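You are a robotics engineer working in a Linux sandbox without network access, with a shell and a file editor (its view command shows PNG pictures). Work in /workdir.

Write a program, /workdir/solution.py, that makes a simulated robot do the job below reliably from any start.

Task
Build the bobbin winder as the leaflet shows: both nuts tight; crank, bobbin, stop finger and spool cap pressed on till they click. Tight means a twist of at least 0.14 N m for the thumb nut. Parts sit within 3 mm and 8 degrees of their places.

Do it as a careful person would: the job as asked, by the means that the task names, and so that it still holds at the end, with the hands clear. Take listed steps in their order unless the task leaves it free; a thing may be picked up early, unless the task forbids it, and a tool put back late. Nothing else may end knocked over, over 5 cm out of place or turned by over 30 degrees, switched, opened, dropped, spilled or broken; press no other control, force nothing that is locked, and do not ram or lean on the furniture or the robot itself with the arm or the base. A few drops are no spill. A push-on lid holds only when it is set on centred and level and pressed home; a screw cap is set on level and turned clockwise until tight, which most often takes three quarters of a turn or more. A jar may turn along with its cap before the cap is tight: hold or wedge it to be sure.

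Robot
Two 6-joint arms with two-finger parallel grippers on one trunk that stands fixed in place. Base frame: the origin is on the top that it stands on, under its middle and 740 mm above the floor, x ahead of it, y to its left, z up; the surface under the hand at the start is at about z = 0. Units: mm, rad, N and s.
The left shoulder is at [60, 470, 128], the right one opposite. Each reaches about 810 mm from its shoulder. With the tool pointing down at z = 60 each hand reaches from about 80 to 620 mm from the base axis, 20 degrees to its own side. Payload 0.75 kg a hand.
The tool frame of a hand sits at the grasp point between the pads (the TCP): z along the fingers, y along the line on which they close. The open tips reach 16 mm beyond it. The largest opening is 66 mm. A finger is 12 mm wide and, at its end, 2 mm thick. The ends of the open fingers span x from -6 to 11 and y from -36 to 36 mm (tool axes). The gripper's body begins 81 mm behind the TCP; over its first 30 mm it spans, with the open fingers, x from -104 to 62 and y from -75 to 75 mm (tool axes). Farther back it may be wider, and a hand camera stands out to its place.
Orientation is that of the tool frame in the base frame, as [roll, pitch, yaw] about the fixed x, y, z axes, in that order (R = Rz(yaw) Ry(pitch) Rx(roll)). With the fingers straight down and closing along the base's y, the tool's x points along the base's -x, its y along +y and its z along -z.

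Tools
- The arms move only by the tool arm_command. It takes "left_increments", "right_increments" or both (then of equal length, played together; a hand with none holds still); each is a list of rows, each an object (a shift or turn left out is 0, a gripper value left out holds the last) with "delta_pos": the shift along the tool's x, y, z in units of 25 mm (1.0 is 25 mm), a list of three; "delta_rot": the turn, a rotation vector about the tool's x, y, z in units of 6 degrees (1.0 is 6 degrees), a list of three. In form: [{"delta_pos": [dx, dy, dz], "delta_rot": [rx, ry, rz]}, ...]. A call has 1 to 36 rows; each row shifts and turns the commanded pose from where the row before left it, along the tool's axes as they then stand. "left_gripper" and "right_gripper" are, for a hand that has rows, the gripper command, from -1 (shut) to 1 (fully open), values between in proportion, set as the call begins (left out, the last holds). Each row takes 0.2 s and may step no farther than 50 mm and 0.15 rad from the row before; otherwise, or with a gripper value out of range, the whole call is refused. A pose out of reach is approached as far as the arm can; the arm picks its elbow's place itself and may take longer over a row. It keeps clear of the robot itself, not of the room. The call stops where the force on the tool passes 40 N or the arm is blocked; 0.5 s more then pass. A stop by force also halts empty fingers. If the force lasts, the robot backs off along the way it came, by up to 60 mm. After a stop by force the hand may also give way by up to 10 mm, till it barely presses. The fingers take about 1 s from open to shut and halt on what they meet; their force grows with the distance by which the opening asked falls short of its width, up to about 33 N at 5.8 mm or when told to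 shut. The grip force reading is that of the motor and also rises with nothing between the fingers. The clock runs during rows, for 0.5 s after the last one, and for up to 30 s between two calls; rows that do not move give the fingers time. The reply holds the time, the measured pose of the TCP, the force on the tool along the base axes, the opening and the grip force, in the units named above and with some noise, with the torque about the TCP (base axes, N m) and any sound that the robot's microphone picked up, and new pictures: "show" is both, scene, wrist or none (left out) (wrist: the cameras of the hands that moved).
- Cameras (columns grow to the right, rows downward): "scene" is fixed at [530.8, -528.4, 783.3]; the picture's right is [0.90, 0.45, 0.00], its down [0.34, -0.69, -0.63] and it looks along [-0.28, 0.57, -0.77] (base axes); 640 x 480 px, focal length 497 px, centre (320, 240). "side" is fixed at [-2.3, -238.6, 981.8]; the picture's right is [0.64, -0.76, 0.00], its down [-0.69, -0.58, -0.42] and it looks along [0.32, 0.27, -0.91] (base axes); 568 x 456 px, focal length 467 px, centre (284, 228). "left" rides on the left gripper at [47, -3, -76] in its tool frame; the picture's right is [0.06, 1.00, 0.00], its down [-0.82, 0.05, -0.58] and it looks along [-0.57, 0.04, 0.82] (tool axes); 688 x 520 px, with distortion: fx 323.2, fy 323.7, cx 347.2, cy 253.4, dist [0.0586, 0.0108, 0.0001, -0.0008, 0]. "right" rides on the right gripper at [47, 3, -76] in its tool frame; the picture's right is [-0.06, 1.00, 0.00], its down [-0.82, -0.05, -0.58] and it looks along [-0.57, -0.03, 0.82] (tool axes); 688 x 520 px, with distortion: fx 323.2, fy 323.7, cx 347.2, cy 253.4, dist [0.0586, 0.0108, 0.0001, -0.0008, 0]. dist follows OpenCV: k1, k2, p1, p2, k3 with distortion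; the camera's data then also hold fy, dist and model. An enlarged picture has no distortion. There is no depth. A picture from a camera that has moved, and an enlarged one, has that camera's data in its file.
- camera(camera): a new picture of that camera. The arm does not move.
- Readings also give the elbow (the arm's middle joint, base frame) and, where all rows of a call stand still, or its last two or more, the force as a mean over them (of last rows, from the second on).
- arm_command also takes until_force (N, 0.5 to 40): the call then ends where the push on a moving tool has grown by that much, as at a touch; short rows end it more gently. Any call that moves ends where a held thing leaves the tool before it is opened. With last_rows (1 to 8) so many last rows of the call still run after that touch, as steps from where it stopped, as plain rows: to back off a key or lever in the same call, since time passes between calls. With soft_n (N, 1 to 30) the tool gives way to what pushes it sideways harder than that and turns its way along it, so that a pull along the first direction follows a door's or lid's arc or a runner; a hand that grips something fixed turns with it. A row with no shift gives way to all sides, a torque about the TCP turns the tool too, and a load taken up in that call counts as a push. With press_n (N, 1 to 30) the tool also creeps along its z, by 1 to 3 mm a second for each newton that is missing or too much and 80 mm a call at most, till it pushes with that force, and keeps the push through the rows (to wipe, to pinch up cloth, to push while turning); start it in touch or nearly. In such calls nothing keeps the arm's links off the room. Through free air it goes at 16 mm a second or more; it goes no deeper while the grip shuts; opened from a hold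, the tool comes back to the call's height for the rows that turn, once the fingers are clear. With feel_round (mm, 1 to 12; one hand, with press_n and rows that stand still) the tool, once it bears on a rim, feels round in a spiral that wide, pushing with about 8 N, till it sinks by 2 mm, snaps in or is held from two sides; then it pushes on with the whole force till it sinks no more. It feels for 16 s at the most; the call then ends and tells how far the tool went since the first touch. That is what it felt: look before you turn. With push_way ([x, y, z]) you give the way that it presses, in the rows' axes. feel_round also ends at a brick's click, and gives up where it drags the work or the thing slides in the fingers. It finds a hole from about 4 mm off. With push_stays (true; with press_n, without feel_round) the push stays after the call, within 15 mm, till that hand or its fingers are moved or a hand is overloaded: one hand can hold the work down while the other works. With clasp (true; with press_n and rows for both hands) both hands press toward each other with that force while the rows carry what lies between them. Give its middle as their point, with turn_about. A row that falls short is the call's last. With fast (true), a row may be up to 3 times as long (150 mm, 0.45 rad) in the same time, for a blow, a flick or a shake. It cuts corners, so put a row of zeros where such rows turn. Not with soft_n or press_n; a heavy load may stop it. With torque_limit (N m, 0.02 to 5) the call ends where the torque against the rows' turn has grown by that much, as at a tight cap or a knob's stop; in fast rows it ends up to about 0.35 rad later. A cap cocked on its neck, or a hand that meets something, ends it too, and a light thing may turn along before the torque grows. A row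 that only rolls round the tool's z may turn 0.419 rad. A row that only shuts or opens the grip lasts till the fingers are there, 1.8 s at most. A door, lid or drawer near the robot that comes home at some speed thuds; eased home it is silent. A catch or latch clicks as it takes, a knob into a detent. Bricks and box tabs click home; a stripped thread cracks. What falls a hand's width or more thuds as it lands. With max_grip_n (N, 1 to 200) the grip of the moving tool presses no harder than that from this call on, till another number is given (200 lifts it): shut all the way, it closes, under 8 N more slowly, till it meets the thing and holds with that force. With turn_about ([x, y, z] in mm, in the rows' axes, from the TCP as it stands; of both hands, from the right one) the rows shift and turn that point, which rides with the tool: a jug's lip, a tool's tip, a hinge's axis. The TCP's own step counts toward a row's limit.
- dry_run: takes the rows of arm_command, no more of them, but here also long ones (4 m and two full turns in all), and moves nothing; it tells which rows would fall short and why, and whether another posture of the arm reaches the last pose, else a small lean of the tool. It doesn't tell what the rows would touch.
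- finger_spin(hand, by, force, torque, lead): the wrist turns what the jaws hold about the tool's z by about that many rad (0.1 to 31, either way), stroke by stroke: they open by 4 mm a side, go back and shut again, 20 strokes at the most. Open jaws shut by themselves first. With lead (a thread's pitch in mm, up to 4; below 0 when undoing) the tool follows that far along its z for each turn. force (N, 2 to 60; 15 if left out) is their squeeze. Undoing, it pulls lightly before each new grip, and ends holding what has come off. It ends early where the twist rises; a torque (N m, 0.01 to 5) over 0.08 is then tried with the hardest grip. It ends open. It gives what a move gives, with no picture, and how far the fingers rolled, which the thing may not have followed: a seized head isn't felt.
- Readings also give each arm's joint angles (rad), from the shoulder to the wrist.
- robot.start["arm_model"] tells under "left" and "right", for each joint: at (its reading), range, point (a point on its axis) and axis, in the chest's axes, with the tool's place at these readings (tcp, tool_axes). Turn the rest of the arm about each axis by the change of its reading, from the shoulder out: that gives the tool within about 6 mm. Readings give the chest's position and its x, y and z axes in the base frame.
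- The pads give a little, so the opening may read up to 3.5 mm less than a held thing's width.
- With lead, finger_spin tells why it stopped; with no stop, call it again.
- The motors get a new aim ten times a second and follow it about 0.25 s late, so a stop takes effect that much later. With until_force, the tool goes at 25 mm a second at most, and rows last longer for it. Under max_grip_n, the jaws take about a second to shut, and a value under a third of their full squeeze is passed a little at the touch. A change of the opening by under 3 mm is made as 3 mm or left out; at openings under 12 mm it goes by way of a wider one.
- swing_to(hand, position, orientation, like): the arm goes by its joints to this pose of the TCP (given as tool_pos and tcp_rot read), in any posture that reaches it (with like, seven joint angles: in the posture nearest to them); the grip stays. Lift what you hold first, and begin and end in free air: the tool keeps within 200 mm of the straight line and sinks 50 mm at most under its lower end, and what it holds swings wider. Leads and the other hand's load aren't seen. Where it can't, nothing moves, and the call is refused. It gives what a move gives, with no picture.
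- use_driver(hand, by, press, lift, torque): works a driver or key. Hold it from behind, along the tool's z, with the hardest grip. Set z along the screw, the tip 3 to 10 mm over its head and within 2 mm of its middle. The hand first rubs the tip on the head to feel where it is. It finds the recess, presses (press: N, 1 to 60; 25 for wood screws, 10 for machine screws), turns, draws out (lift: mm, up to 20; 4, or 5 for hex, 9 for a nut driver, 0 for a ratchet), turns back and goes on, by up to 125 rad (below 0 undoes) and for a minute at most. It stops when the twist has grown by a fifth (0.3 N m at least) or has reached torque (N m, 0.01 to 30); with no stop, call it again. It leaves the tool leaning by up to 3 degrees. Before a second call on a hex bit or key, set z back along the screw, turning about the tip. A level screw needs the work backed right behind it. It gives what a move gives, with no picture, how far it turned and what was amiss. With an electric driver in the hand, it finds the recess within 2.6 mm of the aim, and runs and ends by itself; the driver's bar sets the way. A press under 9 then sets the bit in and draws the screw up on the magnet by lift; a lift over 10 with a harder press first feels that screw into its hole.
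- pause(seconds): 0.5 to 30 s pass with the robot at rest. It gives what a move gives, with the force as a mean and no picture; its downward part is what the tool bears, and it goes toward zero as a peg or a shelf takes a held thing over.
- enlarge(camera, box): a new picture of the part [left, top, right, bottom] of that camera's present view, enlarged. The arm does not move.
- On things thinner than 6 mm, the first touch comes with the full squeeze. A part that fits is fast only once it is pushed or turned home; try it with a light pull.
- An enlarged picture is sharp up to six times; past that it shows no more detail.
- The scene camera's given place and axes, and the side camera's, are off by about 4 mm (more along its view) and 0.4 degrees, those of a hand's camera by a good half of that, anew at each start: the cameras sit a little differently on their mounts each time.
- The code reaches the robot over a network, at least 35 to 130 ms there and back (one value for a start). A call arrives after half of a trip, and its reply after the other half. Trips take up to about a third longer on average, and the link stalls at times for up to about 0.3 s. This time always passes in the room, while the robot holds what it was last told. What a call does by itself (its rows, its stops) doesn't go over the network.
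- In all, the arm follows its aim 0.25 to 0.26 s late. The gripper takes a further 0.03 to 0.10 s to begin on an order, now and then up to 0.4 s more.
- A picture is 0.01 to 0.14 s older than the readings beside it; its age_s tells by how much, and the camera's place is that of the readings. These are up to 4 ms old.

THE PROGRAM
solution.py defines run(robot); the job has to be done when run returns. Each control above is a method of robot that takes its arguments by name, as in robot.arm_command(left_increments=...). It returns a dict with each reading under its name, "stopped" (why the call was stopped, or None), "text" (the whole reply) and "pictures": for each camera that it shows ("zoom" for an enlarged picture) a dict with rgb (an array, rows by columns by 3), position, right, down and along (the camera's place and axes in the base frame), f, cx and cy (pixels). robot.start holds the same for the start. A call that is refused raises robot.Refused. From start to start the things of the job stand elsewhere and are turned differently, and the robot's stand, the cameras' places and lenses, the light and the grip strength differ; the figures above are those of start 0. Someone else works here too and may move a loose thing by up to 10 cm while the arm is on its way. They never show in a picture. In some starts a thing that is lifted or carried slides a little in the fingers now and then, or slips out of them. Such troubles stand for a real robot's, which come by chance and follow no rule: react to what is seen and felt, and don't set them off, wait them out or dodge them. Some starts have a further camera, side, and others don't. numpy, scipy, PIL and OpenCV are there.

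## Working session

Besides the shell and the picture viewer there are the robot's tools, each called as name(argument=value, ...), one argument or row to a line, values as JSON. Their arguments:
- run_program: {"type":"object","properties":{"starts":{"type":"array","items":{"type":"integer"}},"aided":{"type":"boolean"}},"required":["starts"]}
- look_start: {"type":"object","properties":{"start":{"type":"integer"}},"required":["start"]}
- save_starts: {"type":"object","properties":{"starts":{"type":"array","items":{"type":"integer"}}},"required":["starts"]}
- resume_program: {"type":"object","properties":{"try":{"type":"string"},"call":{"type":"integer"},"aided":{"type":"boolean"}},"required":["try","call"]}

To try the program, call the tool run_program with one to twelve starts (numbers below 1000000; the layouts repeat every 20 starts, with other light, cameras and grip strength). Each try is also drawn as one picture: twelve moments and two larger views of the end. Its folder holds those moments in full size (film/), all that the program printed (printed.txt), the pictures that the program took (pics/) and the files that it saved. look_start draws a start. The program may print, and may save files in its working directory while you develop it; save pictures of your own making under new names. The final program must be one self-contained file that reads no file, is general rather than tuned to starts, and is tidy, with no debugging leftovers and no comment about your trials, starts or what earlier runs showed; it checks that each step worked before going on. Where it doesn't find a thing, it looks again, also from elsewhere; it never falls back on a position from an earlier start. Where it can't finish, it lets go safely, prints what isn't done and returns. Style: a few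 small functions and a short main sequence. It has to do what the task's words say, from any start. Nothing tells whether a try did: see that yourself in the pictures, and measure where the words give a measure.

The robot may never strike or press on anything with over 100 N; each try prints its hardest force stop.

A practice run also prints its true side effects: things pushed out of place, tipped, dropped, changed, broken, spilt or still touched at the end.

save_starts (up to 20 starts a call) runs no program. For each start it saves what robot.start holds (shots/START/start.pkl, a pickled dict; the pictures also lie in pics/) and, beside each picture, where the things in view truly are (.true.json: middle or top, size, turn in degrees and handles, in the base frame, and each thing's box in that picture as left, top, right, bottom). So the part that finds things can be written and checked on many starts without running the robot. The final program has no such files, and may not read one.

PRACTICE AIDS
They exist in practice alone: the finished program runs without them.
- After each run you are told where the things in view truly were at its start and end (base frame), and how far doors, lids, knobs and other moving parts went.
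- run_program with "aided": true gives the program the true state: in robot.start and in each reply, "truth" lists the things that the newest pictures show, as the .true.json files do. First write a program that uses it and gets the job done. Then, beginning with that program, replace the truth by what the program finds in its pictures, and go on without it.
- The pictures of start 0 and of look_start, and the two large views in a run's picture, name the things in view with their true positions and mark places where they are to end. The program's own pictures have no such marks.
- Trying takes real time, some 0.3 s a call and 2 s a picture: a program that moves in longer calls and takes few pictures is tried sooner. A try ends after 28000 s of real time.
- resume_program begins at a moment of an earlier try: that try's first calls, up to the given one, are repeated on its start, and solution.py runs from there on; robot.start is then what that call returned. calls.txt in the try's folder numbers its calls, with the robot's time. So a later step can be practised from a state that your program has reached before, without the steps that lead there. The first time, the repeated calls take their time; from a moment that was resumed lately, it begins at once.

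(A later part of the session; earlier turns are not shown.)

```bash
cd /workdir && ls && wc -l src/*.py dev/*.py && cat dev/resume.txt
```

```text
dev
pics
runs
shots
solution.py
src
start0
    10 src/00_head.py
    59 src/10_geom.py
   109 src/20_shapes.py
   155 src/30_view.py
    92 src/40_parts.py
   254 src/50_arm.py
    90 src/55_bench.py
   101 src/60_calib.py
   102 src/70_plan.py
   154 src/80_work.py
    25 dev/an1.py
    23 dev/an2.py
    14 dev/an3.py
    31 dev/basefit.py
     6 dev/build.py
    54 dev/calan.py
    49 dev/calan2.py
    33 dev/calan3.py
    20 dev/calan4.py
    15 dev/calan5.py
    41 dev/calan6.py
   138 dev/eng.py
    41 dev/fingfit.py
    50 dev/hooks.py
    28 dev/kin.py
    13 dev/lib.py
    14 dev/m_j.py
   111 dev/m_one.py
    29 dev/m_side.py
    50 dev/m_two.py
    53 dev/mini.py
    15 dev/mont.py
    18 dev/ortho.py
    56 dev/partfit.py
    54 dev/partfit2.py
    11 dev/ringfit.py
    16 dev/stitch.py
  2134 total
/workdir/runs/021_start0/cp_4.pkl 5
```

```bash
cd /workdir && cat src/00_head.py src/10_geom.py src/20_shapes.py src/30_view.py
```

```text
"""Builds the bobbin winder in the order of its leaflet."""
from collections import namedtuple

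import cv2
import numpy as np
from numpy.linalg import norm
from scipy.ndimage import gaussian_filter1d
from scipy.optimize import least_squares
from scipy.spatial.transform import Rotation

# ------------------------------------------------------------------ poses (4 x 4, mm)

UP = np.array([0.0, 0.0, 1.0])


def pose(at=(0, 0, 0), turn=(0, 0, 0)):
    """Pose from a position and a rotation vector or matrix."""
    T = np.eye(4)
    turn = np.asarray(turn, float)
    T[:3, :3] = turn if turn.ndim == 2 else cv2.Rodrigues(turn)[0]
    T[:3, 3] = at
    return T


def upright(x, y, z=0.0, yaw=0.0):
    return pose((x, y, z), (0, 0, yaw))


def lifted(T, height):
    return pose((0, 0, height)) @ T


def inv(T):
    return pose(-T[:3, :3].T @ T[:3, 3], T[:3, :3].T)


def apply(T, points):
    return np.asarray(points, float) @ T[:3, :3].T + T[:3, 3]


def rotvec(R):
    return Rotation.from_matrix(R[:3, :3]).as_rotvec()


def nudged(T, step, pivot=None):
    """T shifted by step[:3] and turned by step[3:] about a pivot, in the outer frame."""
    pivot = T[:3, 3] if pivot is None else np.asarray(pivot, float)
    return pose(pivot + step[:3], step[3:]) @ pose(-pivot) @ T


def gap(A, B):
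    """The step that nudges pose B onto pose A."""
    return np.r_[A[:3, 3] - B[:3, 3], rotvec(A[:3, :3] @ B[:3, :3].T)]


def yaw_of(T):
    return np.arctan2(T[1, 0], T[0, 0])


def tilt_of(T):
    return np.arccos(np.clip(T[2, 2], -1, 1))


def wrap(angle):
    return (angle + np.pi) % (2 * np.pi) - np.pi


def unit(v):
    return v / np.maximum(norm(v, axis=-1, keepdims=True), 1e-9)
# ------------------------------------------------------------------ shapes

# A solid is a profile of (radius, height) swept round an upright axis, or round a rectangle
# of half sides hx, hy. A shape is a list of solids.
Solid = namedtuple("Solid", "profile x y hx hy", defaults=(0, 0, 0, 0))
CORNERS = [(1, 1), (-1, 1), (-1, -1), (1, -1)]


def block(x, y, hx, hy, foot, top):
    return Solid([(0, foot), (0, top)], x, y, hx, hy)


def ring(solid, radius, spacing):
    """Points round a solid at a radius of its profile, and their outward normals."""
    points, normals = [], []
    for k, corner in enumerate(CORNERS):
        a, b = (np.multiply(c, (solid.hx, solid.hy)) for c in (corner, CORNERS[(k + 1) % 4]))
        bend, run = int(np.ceil(radius * np.pi / 2 / spacing)), int(norm(b - a) / spacing)
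        angles = np.r_[k + (np.arange(bend) + 0.5) / max(bend, 1), np.full(run, k + 1)] * np.pi / 2
        along = np.r_[np.zeros(bend), (np.arange(run) + 0.5) / max(run, 1)]
        normals.append(np.c_[np.cos(angles), np.sin(angles)])
        points.append(a + np.outer(along, b - a) + radius * normals[-1])
    return np.vstack(points) + (solid.x, solid.y), np.vstack(normals)


def rims(solid, eye, spacing, outline_only):
    """The level edges of a solid that face the eye, as rows of point and tangent."""
    profile = np.array(solid.profile, float)
    faces = unit(np.diff(profile, axis=0)[:, ::-1] * (1, -1))
    faces = np.vstack([(0, -1), faces, (0, 1) if faces[-1, 0] else (-1, 0)])
    for (radius, z), below, above in zip(profile, faces, faces[1:]):
        xy, out = ring(solid, radius, spacing)
        points = np.c_[xy, np.full(len(xy), z)]
        sight = np.c_[((eye[:2] - xy) * out).sum(1), eye[2] - points[:, 2]]
        a, b = sight @ below > 0, sight @ above > 0
        convex = below[0] * above[1] > below[1] * above[0]
        seen = a ^ b if outline_only else a | b if convex else a & b
        yield np.c_[points, -out[:, 1], out[:, 0], np.zeros(len(xy))][seen]


def flanks(solid, eye, spacing):
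    """The rising edges of a solid as the eye sees them, as rows of point and tangent."""
    centre = np.array([solid.x, solid.y], float)
    to_eye = eye[:2] - centre
    for (r0, z0), (r1, z1) in zip(solid.profile, solid.profile[1:]):
        if z1 - z0 < 2:
            continue
        lines = []
        if solid.hx == 0:
            grazing = (r0 + (eye[2] - z0) * (r1 - r0) / (z1 - z0)) / max(norm(to_eye), 1e-6)
            if abs(grazing) < 1:
                angles = np.arctan2(to_eye[1], to_eye[0]) + np.arccos(grazing) * np.array([1, -1])
                lines = [(r0 * out, r1 * out) for out in np.c_[np.cos(angles), np.sin(angles)]]
        elif r0 == 0:
            half = np.array([solid.hx, solid.hy])
            lines = [(half * c, half * c) for c in CORNERS if (to_eye * c > half).any()]
        for foot, top in lines:
            yield segment(np.r_[centre + foot, z0], np.r_[centre + top, z1], spacing)


def segment(a, b, spacing):
    count = max(int(norm(b - a) / spacing), 1)
    points = a + np.outer((np.arange(count) + 0.5) / count, b - a)
    return np.c_[points, np.tile(unit(b - a), (count, 1))]


def covered(shape, eye, points):
    """Which points the shape hides from the eye, all in the shape's frame."""
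    sight = unit(eye - points) + 1e-9
    hidden = np.zeros(len(points), bool)
    for solid in shape:
        start = points - (solid.x, solid.y, 0)
        for (r0, z0), (r1, z1) in zip(solid.profile, solid.profile[1:]):
            if z1 - z0 < 1:
                continue
            r = min(r0, r1) - 0.15
            spans = [(np.array([[z0 + 0.1], [z1 - 0.1]]) - start[:, 2]) / sight[:, 2]]
            if solid.hx:
                spans += [(np.array([[-h - r], [h + r]]) - start[:, i]) / sight[:, i]
                          for i, h in enumerate((solid.hx, solid.hy))]
            else:
                a, b = (sight[:, :2] ** 2).sum(1), (start[:, :2] * sight[:, :2]).sum(1)
                root = np.sqrt(np.maximum(b * b - a * ((start[:, :2] ** 2).sum(1) - r * r), 0))
                spans.append(np.array([-b - root, -b + root]) / a)
            spans = np.sort(spans, axis=1)
            hidden |= spans[:, 1].min(0) > np.maximum(spans[:, 0].max(0), 0.2)
    return hidden


def contour(shape, eye, spacing):
    """The visible edges of a shape. A broad slab gives its outline alone and hides nothing."""
    slabs = [solid for solid in shape if solid.hx > 30 and solid.hy > 30]
    rows = []
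    for solid in shape:
        rows += rims(solid, eye, spacing * (1 + (solid in slabs)), solid in slabs)
        rows += flanks(solid, eye, spacing)
    rows = np.vstack(rows)
    return rows[~covered([s for s in shape if s not in slabs], eye, rows[:, :3])]


def moved(T, rows):
    return np.c_[apply(T, rows[:, :3]), rows[:, 3:] @ T[:3, :3].T]



def cloud(shape, spacing=8):
    """Points on the level edges of a shape."""
    rings = [(ring(solid, max(r, 0.1), spacing)[0], z) for solid in shape for r, z in solid.profile]
    return np.vstack([np.c_[xy, np.full(len(xy), z)] for xy, z in rings])
# ------------------------------------------------------------------ pictures


class View:
    """A picture with its camera. Its pose T may be replaced by a better estimate."""

    def __init__(self, picture):
        rgb = picture["rgb"].astype(np.float32)
        self.rgb = rgb * np.float32(150 / max(np.percentile(rgb[::4, ::4], 90), 1))
        axes = np.stack([picture[k] for k in ("right", "down", "along")], 1)
        self.T = pose(picture["position"], Rotation.from_matrix(axes).as_matrix())
        self.f = np.array([picture["f"], picture.get("fy", picture["f"])])
        self.centre = np.array([picture["cx"], picture["cy"]]) - 0.5
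        self.dist = np.array(picture.get("dist", np.zeros(5)), float)
        self.size = np.array(rgb.shape[1::-1])
        self.blind, self.grains = np.zeros(rgb.shape[:2], bool), {}

    @property
    def eye(self):
        return self.T[:3, 3]

    def pixels(self, points):
        local = apply(inv(self.T), points)
        u = np.clip(local[..., :2] / np.maximum(local[..., 2:], 1e-3), -3, 3)
        r2 = (u * u).sum(-1, keepdims=True)
        k1, k2, p1, p2 = self.dist[:4]
        skew = r2 * (p2, p1) + 2 * u * (u @ (p2, p1))[..., None]
        return self.centre + self.f * (u * (1 + k1 * r2 + k2 * r2 * r2) + skew)

    def rays(self, pixels):
        u = (np.asarray(pixels, float).reshape(-1, 1, 2) - self.centre) / self.f
        u = cv2.undistortPoints(u, np.eye(3), self.dist).reshape(-1, 2)
        return np.c_[u, np.ones(len(u))] @ self.T[:3, :3].T

    def on_level(self, pixels, z):
        rays = self.rays(pixels)
        return self.eye + rays * (z - self.eye[2]) / np.minimum(rays[:, 2:], -1e-3)

    def sees(self, points, margin=3):
        pixels = self.pixels(points)
        inside = ((pixels > margin) & (pixels < self.size - 1 - margin)).all(-1)
        col, row = np.moveaxis(np.clip(pixels, 0, self.size - 1).round().astype(int), -1, 0)
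        return inside & ~self.blind[row, col]

    def sample(self, image, pixels):
        pixels = np.asarray(pixels, np.float32)
        return cv2.remap(image, pixels[..., 0], pixels[..., 1], cv2.INTER_LINEAR,
                         borderMode=cv2.BORDER_REPLICATE)

    def edges(self, shape, T, spacing, others=()):
        """The edges of a shape at pose T that this picture shows, past the other shapes."""
        rows = moved(T, contour(shape, apply(inv(T), self.eye), spacing))
        rows = rows[self.sees(rows[:, :3])]
        for other, at in others:
            rows = rows[~covered(other, apply(inv(at), self.eye), apply(inv(at), rows[:, :3]))]
        return rows

    def across(self, rows):
        """The pixels of edge points, and the edge's normal at each."""
        pixels = self.pixels(rows[:, :3])
        along = unit(self.pixels(rows[:, :3] + 0.1 * rows[:, 3:]) - pixels)
        return pixels, along[:, ::-1] * (1, -1)

    def steps(self, pixels, normals, reach, blur):
        """Colour steps along each normal: their distances in pixels and their weights."""
        offsets = np.arange(-reach - 3 * blur, reach + 3 * blur, 0.5 * blur)
        lines = pixels[:, None] + offsets[:, None] * normals[:, None]
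        aside = blur * normals[:, None, ::-1] * (1, -1)
        colours = sum(self.sample(self.rgb, lines + k * aside) for k in (-1, 0, 1)) / 3
        slope = 2 * norm(gaussian_filter1d(colours, 1.6, axis=1, order=1), axis=2)
        a, b, c = slope[:, :-2], slope[:, 1:-1], slope[:, 2:]
        peak = (b > a) & (b >= c) & (b > 2)
        exact = offsets[1:-1] + peak * 0.25 * blur * (a - c) / np.minimum(a - 2 * b + c, -1e-6)
        return exact, peak * b * b / (b * b + 36) * np.sqrt(b / (slope.max(1)[:, None] + 1e-6))

    def grain(self, shrink):
        """The way that edges run in the shrunk picture, as cosine and sine of the doubled angle."""
        if shrink not in self.grains:
            rgb = cv2.resize(self.rgb, None, fx=1 / shrink, fy=1 / shrink, interpolation=cv2.INTER_AREA)
            rgb = cv2.GaussianBlur(rgb, (0, 0), 0.7)
            gx, gy = cv2.Sobel(rgb, -1, 1, 0) / 8, cv2.Sobel(rgb, -1, 0, 1) / 8
            xx, xy, yy = (gx * gx).sum(2), (gx * gy).sum(2), (gy * gy).sum(2)
            self.grains[shrink] = np.dstack([xx - yy, 2 * xy]) / (xx + yy + 16)[..., None]
        return self.grains[shrink]

    def search(self, rows, shifts, step):
        """How well the edges match for each of the shifts, which lie a step apart."""
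        pixels, normals = self.across(rows)
        slope = np.stack([self.pixels(rows[:, :3] + e) - pixels for e in np.eye(3)])
        shrink = max(int(step * norm(slope[:2], axis=2).mean() / 1.5), 1)
        found = self.sample(self.grain(shrink), (pixels + np.tensordot(shifts, slope, 1) + 0.5) / shrink - 0.5)
        ways = np.c_[normals[:, 0] ** 2 - normals[:, 1] ** 2, 2 * normals[:, 0] * normals[:, 1]]
        return (found * ways).sum(2).mean(1)


Fit = namedtuple("Fit", "T share count spread")
EVIDENCE = 60  # the most independent edge points that one picture counts for


def leeway(shift, turn=0.0):
    """The steps that a fit may take, in mm and degrees along and about the axes."""
    return np.diag(np.r_[np.broadcast_to(shift, 3), np.radians(np.broadcast_to(turn, 3))])


def fit_edges(views, edges, T, free, scales=(2, 1, 0.5, 0.25), pivot=None):
    """Moves pose T till edges(view, T) lie on colour steps. The columns of free are the likely
    steps about the pivot, and scales the search widths in mm. Gives the pose, the share and
    count of edge points that found a step, and the covariance of the step."""
    pivot = T[:3, 3] if pivot is None else pivot
    start, total, found = T, np.zeros(free.shape[1]), np.zeros(0)
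    weight = np.eye(len(total))
    for scale in scales:
        terms = []
        for view in views:
            rows = edges(view, T)
            if len(rows) < 4:
                continue
            pixels, normals = view.across(rows)
            pull = np.stack([((view.pixels(rows[:, :3] + 0.01 * e) - pixels) * normals).sum(1)
                             for e in np.eye(3)], 1) / 0.01
            slope = np.c_[pull, np.cross(rows[:, :3] - pivot, pull)] @ free
            width = max(scale * np.median(norm(pull, axis=1)), 0.7)
            offsets, strength = view.steps(pixels, normals, 3 * width, max(1, width / 4))
            terms.append((slope / width, offsets / width, strength, min(1, EVIDENCE / len(rows))))
        if not terms:
            break
        step = np.zeros(len(total))
        for _ in range(8):
            weight, drive, found = np.eye(len(total)), -total, []
            for slope, offsets, strength, worth in terms:
                match = strength * np.exp(-0.5 * (offsets - (slope @ step)[:, None]) ** 2)
                match /= match.sum(1, keepdims=True) + 0.1
                found.append(match.sum(1))
                weight = weight + worth * slope.T @ (slope * found[-1][:, None])
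                drive = drive + worth * slope.T @ (match * offsets).sum(1)
            step = np.linalg.solve(weight, drive)
        total, found = total + step, np.concatenate(found)
        T = nudged(start, free @ total, pivot)
    share = found.mean() if len(found) else 0.0
    return Fit(T, share, found.sum(), free @ np.linalg.solve(weight, free.T))



def best_match(view, edges, guesses, reach, step=0.8, axes=np.eye(3)[:2]):
    """The guess and its shift along two axes with which the edges match best, and that match."""
    span = np.arange(-reach, reach + step / 2, step)
    shifts = np.stack(np.meshgrid(span, span), -1).reshape(-1, 2) @ axes
    best = guesses[0], 0.0
    for T in guesses:
        rows = edges(view, T)
        if len(rows) > 8:
            scores = view.search(rows[::len(rows) // 250 + 1], shifts, step)
            if scores.max() > best[1]:
                best = pose(shifts[scores.argmax()]) @ T, scores.max()
    return best
```

```bash
cd /workdir && cat src/40_parts.py src/50_arm.py src/55_bench.py
```

```text
# ------------------------------------------------------------------ the kit, in the base's frame

ROW = -14.0
STUDS = (-90.0, 52.0)
WHEEL_Y, IDLER_Y, SPINDLE_Y = -45.0, -1.5, 23.9
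POST, SOCKET, BOSS = (22.0, 23.9), (32.0, 62.1), (18.0, 95.1)


def peg(y, collar, collar_top, radius, top):
    return Solid([(collar, 16), (collar, collar_top), (radius, collar_top), (radius, top - 1.5),
                  (radius - 1, top)], ROW, y)


BASE = [Solid([(12.3, 0), (14.3, 2), (14.3, 13.9), (12.2, 16)], 0, 0, 37.6, 110.6),
        *(peg(y, 7, 34.4, 3, 53) for y in STUDS),
        peg(WHEEL_Y, 5.7, 18, 3, 34), peg(IDLER_Y, 5.7, 18, 3, 43), peg(SPINDLE_Y, 4.7, 18, 2, 32),
        Solid([(5, 16), (5, 50), (2.5, 50), (2.5, 57), (1.5, 58)], *POST),
        block(*SOCKET, 7.3, 7.3, 16, 30), block(*SOCKET, 3.45, 3.45, 29.99, 30),
        Solid([(11, 16), (11, 29.5), (3.25, 29.5)], *BOSS)]


class Part:
    """A part of the kit. Its frame is at the foot of its hole. It ends at seat, and first meets
    its mate at the height entry. The fingers pinch it at that height, where it is that wide,
    with one of the yaws (any, if it is round). T is where it was last seen."""

    def __init__(self, name, shape, seat, entry, pinch, width, yaws=(), force=200, clicks=False):
        self.name, self.shape, self.seat, self.entry = name, shape, upright(*seat), entry
        self.pinch, self.width, self.yaws = pinch, width, yaws
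        self.force, self.clicks = force, clicks
        self.points, self.lead = cloud(shape), entry - seat[2]
        self.stands_alone = shape not in (GUIDE, PIN, FELT, PLATE)
        self.T, self.fitted, self.moves = None, False, 0

    @property
    def lying(self):
        return tilt_of(self.T) > 0.8

    @property
    def hold(self):
        """The point at which the fingers take it as it now lies, and its width there."""
        return (33.1, 0, 19, 14.2) if self.lying and self.shape is CRANK else (0, 0, self.pinch, self.width)


def turned(*profile):
    return [Solid(profile)]


def holes(z, *places):
    return [Solid([(radius, z - 0.01), (radius, z)], x) for x, radius in places]


ALONG, ACROSS = (0, np.pi), (np.pi / 2, -np.pi / 2)
WHEEL = turned((27, 0), (27, 11.4), (26.5, 11.9), (7, 11.9), (7, 39), (6, 40), (4, 40), (4, 47), (3, 48))
WHEEL += holes(11.95, (0, 21), (0, 23))
HUB = turned((14.6, 0.1), (14.6, 1.6), (14.1, 2.1), (11, 2.1), (11, 12.5), (10, 14), (3.28, 14))
TYRE = turned((15.9, 0.2), (15.9, 8.4), (15.3, 9), (12, 9), (11, 8))
SPINDLE = turned((9.05, 0.1), (9.05, 13.8), (4, 13.8), (4, 31.5), (3.5, 32), (2.87, 32), (2.87, 43.8), (1.7, 45))
PLATE = [block(0, 0, 85, 13.9, 0, 8), *holes(8, (71, 3.8), (26, 7.8), (-17.5, 3.8), (-42.9, 4.8), (-71, 3.8))]
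NUT = turned((6.65, 0.7), (6.65, 4.7), (10.75, 4.7), (10.75, 12.4), (10.15, 13), (3.26, 13))
BOBBIN = turned((10.5, 0.2), (10.5, 1.8), (9.4, 2.6), (9.4, 9.2), (10.5, 10), (10.5, 11.5), (10, 12), (4.13, 12), (3.1, 10.9))
CRANK = [*turned((8.97, 0.5), (8.97, 11.5), (4.26, 11.5)), block(24, 0, 16, 4.6, 0.8, 6.6),
         Solid([(4, 6.6), (7.1, 12.5), (7.1, 25.5), (4.4, 29)], 33.1)]
STOP = [*turned((7, 0.3), (7, 10.5), (6.5, 11), (2.73, 11)), block(15, 0, 8.7, 2.86, 0.4, 8.6)]
GUIDE = [block(0, 0, 3.04, 3.04, 0, 35.5), block(0, 0, 1.5, 5, 35.5, 48)]
PIN = turned((3, 0.5), (3, 81), (2, 82))
FELT = turned((17, 0), (17, 4), (3.6, 4))
SPOOL = turned((15, 0), (15, 2), (14, 2), (14, 50), (15, 50), (15, 52), (4.3, 52), (3.4, 51))
CAP = turned((16, 0.4), (16, 2.5), (9.6, 2.5), (9.6, 11.5), (9.1, 12), (3.25, 12))
PIN_REST = [block(0, 0, 75.3, 22, 0, 8), block(0, 0, 7.7, 7.7, 8, 22), Solid([(9, 8), (9, 22)], 52.3),
            Solid([(7, 8), (7, 18), (2.55, 18), (2.55, 26.5)], -52.3)]
PLATE_REST = [block(x, 0, 6, 25, 0, 12) for x in (-55, 55)]


def kit():
    """The parts in the order of the leaflet."""
    right = -np.pi / 2
    return [Part("drive wheel", WHEEL, (ROW, WHEEL_Y, 18), 34, 27, 14),
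            Part("idler hub", HUB, (ROW, IDLER_Y, 18), 43, 10, 22),
            Part("rubber tyre", TYRE, (ROW, IDLER_Y, 20.1), 32, 7.5, 32, force=4),
            Part("spindle", SPINDLE, (ROW, SPINDLE_Y, 18), 32, 8, 18),
            Part("bridge plate", PLATE, (ROW, -19, 34.4, right), 58, 4, 28, ALONG),
            *(Part("thumb nut", NUT, (ROW, y, 42.4), 53, 11, 21.5) for y in STUDS),
            Part("bobbin", BOBBIN, (ROW, SPINDLE_Y, 50), 63, 5.5, 21, clicks=True),
            Part("crank", CRANK, (ROW, WHEEL_Y, 58, right), 66, 7, 18, ALONG, clicks=True),
            Part("stop finger", STOP, (*POST, 50, np.pi), 58, 7, 14, ALONG, clicks=True),
            Part("thread guide", GUIDE, (*SOCKET, 16, right), 30, 27, 6, ACROSS),
            Part("spool pin", PIN, (*BOSS, 16), 29.5, 55, 6),
            Part("felt pad", FELT, (*BOSS, 29.5), 98, 2, 34, force=4),
            Part("thread spool", SPOOL, (*BOSS, 33.5), 98, 41, 30),
            Part("spool cap", CAP, (*BOSS, 85.5), 98, 10, 19.2, clicks=True)]

# ------------------------------------------------------------------ the arms

JOINTS = [0, 1, 3, 4, 5, 6]
DOWN = np.diag([-1.0, 1.0, -1.0])
TIP = np.array([2.7, 0.0, 16.2])
# A finger's corners with the hand shut: near and far at the tip, far and near at the root, and
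# outside at the tip.
FINGER = np.array([(7.4, 0, 16.3), (-2, -0.1, 16.1), (-18.3, 4.6, -29), (15.6, 19.1, -21.9),
                   (7.9, 3.1, 15.1)])


class Trouble(Exception):
    """A step did not work."""


def hand_at(tip, yaw, lean=0.0, roll=0.0):
    """The hand's pose with its fingertips at a point. At yaw 0 its camera looks along x; a
    positive lean points the fingers back, a positive roll to the left."""
    turn = Rotation.from_euler("ZXY", (yaw, roll, lean)).as_matrix()
    return pose(tip, turn @ DOWN) @ pose(-TIP)


def fingers(width):
    return [(FINGER + (0, width / 2, 0)) * (1, side, 1) for side in (1, -1)]


class Arm:
    """One arm. q holds its true joint angles, aim the angles that the robot was last told."""

    def __init__(self, robot, side):
        start, model = robot.start, robot.start["arm_model"][side]
        chest = pose(start["chest position"], np.transpose(start["chest axes"]))
        self.robot, self.side, self.sign = robot, side, 1 if side == "left" else -1
        self.zero, self.limits = np.array(model["at"])[JOINTS], np.array(model["range"])[JOINTS]
        self.points = apply(chest, model["point"])[JOINTS]
        self.axes = unit(np.array(model["axis"])[JOINTS] @ chest[:3, :3].T)
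        tool_axes = Rotation.from_matrix(np.transpose(model["tool_axes"])).as_matrix()
        self.tool = chest @ pose(model["tcp"], tool_axes)
        self.shoulder = self.points[1]
        self.offsets, self.trim, self.read = np.zeros(6), np.zeros((2, 6)), self.zero
        self.note(start)
        self.aim = self.read
        view = View(start["pictures"][side])
        self.given_mount = inv(self.hand) @ view.T
        self.mount = self.find_mount(view)

    def chain(self, q):
        """The hand's pose at these angles, and its step for each joint's turn."""
        T, points, axes = np.eye(4), [], []
        for point, axis, angle in zip(self.points, self.axes, q - self.zero):
            points.append(apply(T, point))
            axes.append(T[:3, :3] @ axis)
            turn = cv2.Rodrigues(axis * angle)[0]
            T = T @ pose(point - turn @ point, turn)
        T = T @ self.tool
        return T, np.c_[np.cross(axes, T[:3, 3] - points), axes].T

    def solve(self, T, q):
        """The angles near q that bring the hand to T, or as near as they can."""
        lever = np.array([1, 1, 1, 200, 200, 200])
        for _ in range(25):
            now, slope = self.chain(q)
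            miss, slope = gap(T, now) * lever, slope * lever[:, None]
            if np.abs(miss).max() < 0.01:
                break
            step = np.linalg.solve(slope.T @ slope + 4 * np.eye(6), slope.T @ miss)
            q = q + step * min(1, 0.4 / np.abs(step).max())
        return q

    def posture(self, T):
        """The elbow-up angles for a pose, or None where it is out of easy reach."""
        was, out = self.tool[:2, 3] - self.shoulder[:2], apply(T, (0, 0, -200))[:2] - self.shoulder[:2]
        swing = wrap(np.arctan2(out[1], out[0]) - np.arctan2(was[1], was[0])) * self.axes[0, 2]
        q = np.array([wrap(self.zero[0] + swing), 0.2, 1.3, 0, 1.6, 0])
        q[5] = wrap(yaw_of(T) - yaw_of(self.chain(q)[0])) * self.axes[5, 2]
        q = self.solve(T, q)
        q[5] = wrap(q[5])
        free = np.minimum(q - self.limits[:, 0], self.limits[:, 1] - q).min() > 0.1
        easy = q[1] > -0.6 and q[2] > 0.3 and q[4] > 0.3 and abs(q[3]) < 1.5
        return q if free and easy and norm(gap(T, self.chain(q)[0])) < 0.1 else None

    @property
    def q(self):
        return self.read + self.offsets

    @property
    def hand(self):
        return self.chain(self.q)[0]

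    @property
    def parked(self):
        return self.hand[1, 3] * self.sign > 350 and self.hand[2, 3] > 150

    def note(self, reply):
        """Takes in the readings of a reply."""
        self.reply, self.width = reply, reply[f"{self.side}_width"]
        self.force = np.array(reply[f"{self.side}_ft_force"])
        turn = Rotation.from_euler("xyz", reply[f"{self.side}_tcp_rot"]).as_matrix()
        self.read = self.solve(pose(reply[f"{self.side}_tool_pos"], turn),
                               np.array(reply[f"{self.side}_joint angles"])[JOINTS])
        if reply.get("stopped"):
            self.aim = self.read

    def sync(self):
        """Tells the robot afresh, in free air, where the hand is to be."""
        aim = self.read - self.lag(self.q, 0)
        T = self.chain(aim)[0]
        self.note(self.robot.swing_to(
            hand=self.side, position=T[:3, 3].tolist(), like=np.insert(aim, 2, 0).tolist(),
            orientation=Rotation.from_matrix(T[:3, :3]).as_euler("xyz").tolist()))
        self.aim = aim

    def lag(self, q, way):
        """How far friction and weight keep each joint from its aim as it moves up or down."""
        reach = norm(apply(self.chain(q)[0], (0, 0, -100))[:2] - self.shoulder[:2])
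        rising, falling = self.trim + 1e-3 * np.array([[-3, 2, -2, -3.5, -3, -3.5],
                                                       [3, 0.08 * reach, 12, 3.5, 4, 3.5]])
        return (rising + falling) / 2 + way * (rising - falling) / 2

    def follow(self, path, free=True, **options):
        """Drives the joints along a path, each led by its lag. Long free moves teach the lag."""
        aims, last, way, run = [], self.q, np.zeros(6), np.zeros(6)
        for q in path:
            step = np.where(np.abs(q - last) > 1e-3, q - last, 0)
            run = np.where(step * way < 0, 0, run) + np.abs(step)
            way, last = np.where(step, np.sign(step), way), last + step
            for to in [q] if aims else [self.q, q]:
                aims.append(np.where(way, to - self.offsets - self.lag(to, way), self.aim))
        self.send(aims, **options)
        if free:
            miss = np.clip(self.q - path[-1], -0.01, 0.01) * (run > 0.015)
            self.trim += miss * (0.25 + 0.15 * np.array([way, -way]))

    def rest(self, **options):
        """Eases the shoulder and the elbow, so that the hand stays where it is."""
        eased = self.read - self.lag(self.q, 0)
        self.send([np.r_[self.aim[0], eased[1:3], self.aim[3:]]], **options)

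    def hover(self, T, point, height, tolerance):
        """Comes to rest at a height from which the shoulder alone brings a point of the hand to
        its place at T. The joints stick and slip, so each is run up anew till it stops right."""
        q = self.solve(T, self.q)
        arc = np.eye(6)[1] / self.chain(q)[1][2, 1]
        self.follow([q + arc * (height + above) for above in (8, 8, 5, 2, 0)])
        self.rest()
        runs, tried = np.array([0.011, 0, 0, 0, 0.024, 0.014]), np.zeros(6, bool)
        for _ in range(12):
            hand, slope = self.chain(self.q)
            slope[:3] += np.cross(slope[3:].T, hand[:3, :3] @ point).T
            slope = slope[[0, 1, 2, 5]] * [[1], [1], [1], [50]] * [1, 1, 0, 0, 1, 1]
            step = np.linalg.pinv(slope) @ np.r_[apply(T, point) - apply(hand, point), 50 * gap(T, hand)[5]]
            off = (norm(slope * step, axis=0) > tolerance) & (runs > 0)
            log('      hover z %.1f' % (hand[2, 3] - T[2, 3]), (norm(slope, axis=0) * step)[[0, 4, 5]])  #dev
            if not off.any():
                return
            aim = np.where(tried, self.aim + 0.6 * step, self.read + step - self.lag(self.q, 1))
            aim, tried = np.where(off, aim, self.aim), tried | off
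            self.send([aim - share * runs * off for share in (1, 1, 0.5, 0.2, 0)])

    def sink(self, z, slack=0.8, firmest=5):
        """Lowers the hand by the shoulder alone to a height, and tells whether it got there.
        Where something holds it up, its aim goes at most firmest mm beyond it."""
        arc = np.eye(6)[1] / self.chain(self.q)[1][2, 1]
        beyond = 0
        while self.hand[2, 3] > z + slack and beyond < firmest:
            was = self.hand[2, 3]
            step = min(was - z + beyond, firmest + 3 - 1.5 * min(beyond, 2))
            start = np.where(arc, self.read - self.lag(self.q, 1), self.aim)
            self.send([start - arc * step * share for share in (0.2, 0.5, 0.8, 1, 1)])
            beyond = max(step - (was - self.hand[2, 3]), beyond + 0.5 * (was - self.hand[2, 3] < 0.5))
            log('      sink left %.1f beyond %.1f' % (self.hand[2, 3] - z, beyond), self.force)  #dev
        return self.hand[2, 3] <= z + slack

    def send(self, aims, **options):
        """Sends the aims as rows, in as many calls as they need."""
        rows, last = [], self.chain(self.aim)[0]
        for T in (self.chain(aim)[0] for aim in aims):
            step = gap(T, last)
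            count = int(max(norm(step[:3]) / 48, norm(step[3:]) / 0.145)) + 1
            for _ in range(count):
                local = step.reshape(2, 3) @ last[:3, :3] / count
                rows.append({"delta_pos": (local[0] / 25).tolist(),
                             "delta_rot": (local[1] / np.radians(6)).tolist()})
                last = nudged(last, step / count)
        self.aim = aims[-1]
        for first in range(0, len(rows), 36):
            self.note(self.robot.arm_command(
                **{f"{self.side}_increments": rows[first:first + 36]}, **options))
            JL.append((self.side, self.aim, self.read, self.force, self.reply[self.side + '_ft_torque'], self.reply['stopped'], len(rows) - first, self.chain(self.read)[1]))  #dev
            if self.reply["stopped"] and "feel_round" not in options:
                raise Trouble(self.reply["stopped"])

    def line(self, q, T, pace=30):
        """Angles that take the hand from q straight to T."""
        start, end = self.chain(q)[0], self.posture(T)
        if end is None:
            raise Trouble("out of reach")
        count = int(max(norm(T[:3, 3] - start[:3, 3]) / pace, np.abs(end - q).max() / 0.12)) + 1
        path = [q]
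        for share in np.arange(1, count + 1) / count:
            turn = self.chain(q + share * (end - q))[0][:3, :3]
            path.append(self.solve(pose(start[:3, 3] + share * (T - start)[:3, 3], turn), path[-1]))
        return path[1:]

    def go(self, *poses, pace=30, **options):
        path = [self.q]
        for T in poses:
            path += self.line(path[-1], T, pace)
        self.follow(path[1:], **options)

    def grip(self, width, force=200):
        self.send([self.aim], max_grip_n=force, **{f"{self.side}_gripper": width / 33 - 1})

    def find_mount(self, view):
        """The camera's true pose in the hand, from where it sees the fingers."""
        view.T = self.given_mount
        rows = np.vstack([segment(corners[a], corners[b], 1.5)[1:-1]
                          for corners in fingers(self.width) for a, b in ((0, 1), (1, 2), (4, 3))])
        fit = fit_edges([view], lambda _, T: moved(T, rows), np.eye(4), leeway(4, 0.2),
                        (4, 3, 2, 1, 0.5, 0.3), view.eye)
        return inv(fit.T) @ view.T

    def view(self, picture):
        """A picture of this hand's camera, blind where the fingers are."""
        view, blind = View(picture), np.zeros(picture["rgb"].shape[:2], np.uint8)
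        self.read = self.solve(view.T @ inv(self.given_mount), self.read)
        view.T = self.mount
        for (near, far, far_root, root, outer), side in zip(fingers(self.width), (60, -60)):
            corners = [far, near, outer, root, root + (1, side, 0), far_root + (0, side, -25),
                       1.45 * far_root - 0.45 * far]
            rim = np.linspace(corners, np.roll(corners, -1, 0), 6, axis=1).reshape(-1, 3)
            cv2.fillPoly(blind, [view.pixels(rim).round().astype(np.int32)], 1)
        view.blind = cv2.dilate(blind, np.ones((int(view.f[0] / 130) * 2 + 3,) * 2)) > 0
        view.T = self.hand @ self.mount
        return view

    def look(self):
        self.rest(show="wrist")
        return self.view(self.reply["pictures"][self.side])

    def zoom(self, view, points):
        """An enlarged picture of the part of a wide view that holds these points."""
        pixels = np.clip(view.pixels(points), 0, view.size)
        low, high = pixels.min(0), pixels.max(0)
        size = view.size * np.clip(((high - low + 24) / view.size).max(), 1 / 6, 0.9)
        corner = np.clip((low + high - size) / 2, 0, view.size - size)
        box = np.r_[corner, corner + size].astype(int).tolist()
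        return self.view(self.robot.enlarge(camera=self.side, box=box)["pictures"]["zoom"])

    def viewpoint(self, target, distance, *turn):
        """The pose from which the camera has a point in the clear upper part of its picture."""
        T = hand_at((0, 0, 0), *turn)
        return pose(target - apply(T @ self.mount, distance * unit(np.array([0, -0.45, 1])))) @ T

# ------------------------------------------------------------------ keeping clear of things

FIXTURES = [Solid([(49, 0), (49, 48), (36, 48), (36, 110)]), block(-120, 0, 120, 22, 0, 500),
            *(Solid([(108, 0), (108, 22), (72, 22), (72, 90), (45, 90), (45, 500)], 60, y)
              for y in (470, -470))]
LEAFLET = [block(330 + z * 0.38, 0, 72, 220, 0, z + 20) for z in range(0, 280, 20)]
CELL, GRID_FROM, GRID_SIZE = 2, np.array([-300, -800]), (600, 800)


def hand_cloud(width):
    """Points on the fingers and on the underside of the gripper's body."""
    z = np.r_[16:-22:-3, -22:-81:-8]
    far, near, inner, outer = (np.interp(-z, (-16, 22, 48), ends) for ends in
                               ((-2, -16, -30), (8, 16, 33), (0, 4, 5), (3, 19, 26)))
    finger = np.vstack([np.c_[x, y + width / 2, z] for x in np.linspace(far, near, 4) for y in (inner, outer)])
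    body = [(x, y, -76) for x in range(-104, 63, 8) for y in range(-72, 73, 8)]
    body += [(x, y, z) for x in range(-104, 81, 23) for y in (-75, -25, 25, 75) for z in (-111, -140)]
    camera = [(x, y, z) for x, z in ((40, -74), (53, -67), (67, -60), (80, -80)) for y in range(-24, 25, 8)]
    return np.vstack([finger, finger * (1, -1, 1), body, camera])


class Relief:
    """How high things stand on the table, each widened by a margin."""

    def __init__(self, things, margin):
        patches = []
        for shape, T in things:
            for solid in shape:
                for span in zip(solid.profile, solid.profile[1:]):
                    points = apply(T, cloud([solid._replace(profile=span)], 4 + 30 * (solid.hx > 30)))
                    cells = ((points[:, 1::-1] - GRID_FROM[::-1]) / CELL).round().astype(np.int32)
                    patches.append((points[:, 2].max(), cv2.convexHull(cells)))
        grid = np.zeros(GRID_SIZE, np.float32)
        for top, hull in sorted(patches, key=lambda patch: patch[0]):
            cv2.fillConvexPoly(grid, hull, float(top))
        size = 2 * int(margin / CELL) + 1
        self.grid = cv2.dilate(grid, cv2.getStructuringElement(cv2.MORPH_ELLIPSE, (size, size)))

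    def depth(self, points):
        """How far the points would have to rise to be clear."""
        cells = np.clip(((points[:, :2] - GRID_FROM) / CELL).round(), 0, np.subtract(GRID_SIZE, 1))
        return (self.grid[tuple(cells.astype(int).T)] - points[:, 2]).max()


def within_reach(arm, T):
    """T, shifted toward or away from the shoulder where the arm could not get there."""
    wrist = apply(T, (0, 0, -200)) - arm.shoulder
    out = norm(wrist[:2])
    limits = min(0.95 * wrist[2], 260), np.sqrt(max(598 ** 2 - wrist[2] ** 2, 0))
    return pose(np.r_[wrist[:2] * (np.clip(out, *limits) / out - 1), 0]) @ T


def route(arm, stops, relief, points, headroom):
    """Poses along straight lines through the stops, raised over what stands in the way."""
    path = [arm.q]
    for T in stops:
        path += arm.line(path[-1], T, 12)
    poses = [arm.chain(q)[0] for q in path]
    level = np.array([T[2, 3] for T in poses])
    need = level + [max(relief.depth(apply(T, points)) + headroom, 0) for T in poses]
    need = np.where(need > level, need, 0)
    need = np.maximum(level, np.maximum(need, np.maximum(np.r_[need[1:], 0], np.r_[0, need[:-1]])))
    need = np.minimum(np.maximum.accumulate(need), np.maximum.accumulate(need[::-1])[::-1])
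    return path, [pose((0, 0, rise)) @ T for T, rise in zip(poses, need - level)], need.max()


def travel(arm, T, things, load=np.zeros((0, 3)), **options):
    """Takes the hand to T, over or round the things. load holds points in the hand's frame."""
    relief, points = Relief(things, 12), np.vstack([hand_cloud(arm.width), load])
    middle = hand_at((250, 230 * arm.sign, 60), 0)
    ways = [route(arm, [T], relief, points, 14)]
    if ways[0][2] > max(T[2, 3], arm.hand[2, 3], 190) + 10:
        for turn in (arm.hand, T):
            via = pose(middle[:3, 3], turn[:3, :3])
            if arm.posture(via) is not None:
                ways.append(route(arm, [via, T], relief, points, 14))
    seeds, poses, top = min(ways, key=lambda way: way[2])
    if top > 380:
        raise Trouble("no way there")
    poses = [arm.hand] + [within_reach(arm, raised) for raised in poses] + [T]
    seeds = [seeds[0]] + seeds + [seeds[-1]]
    steps = [gap(b, a) for a, b in zip(poses, poses[1:])]
    clock = np.r_[0, np.cumsum([max(norm(s[:3]) / 25, norm(s[3:]) / 0.12, 1e-6) for s in steps])]
    path = []
    for tick in np.linspace(0, clock[-1], int(clock[-1]) + 2)[1:]:
        k = min(np.searchsorted(clock, tick), len(steps)) - 1
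        share = (tick - clock[k]) / (clock[k + 1] - clock[k])
        path.append(arm.solve(nudged(poses[k], share * steps[k]), seeds[k]))
    arm.follow(path, **options)
```

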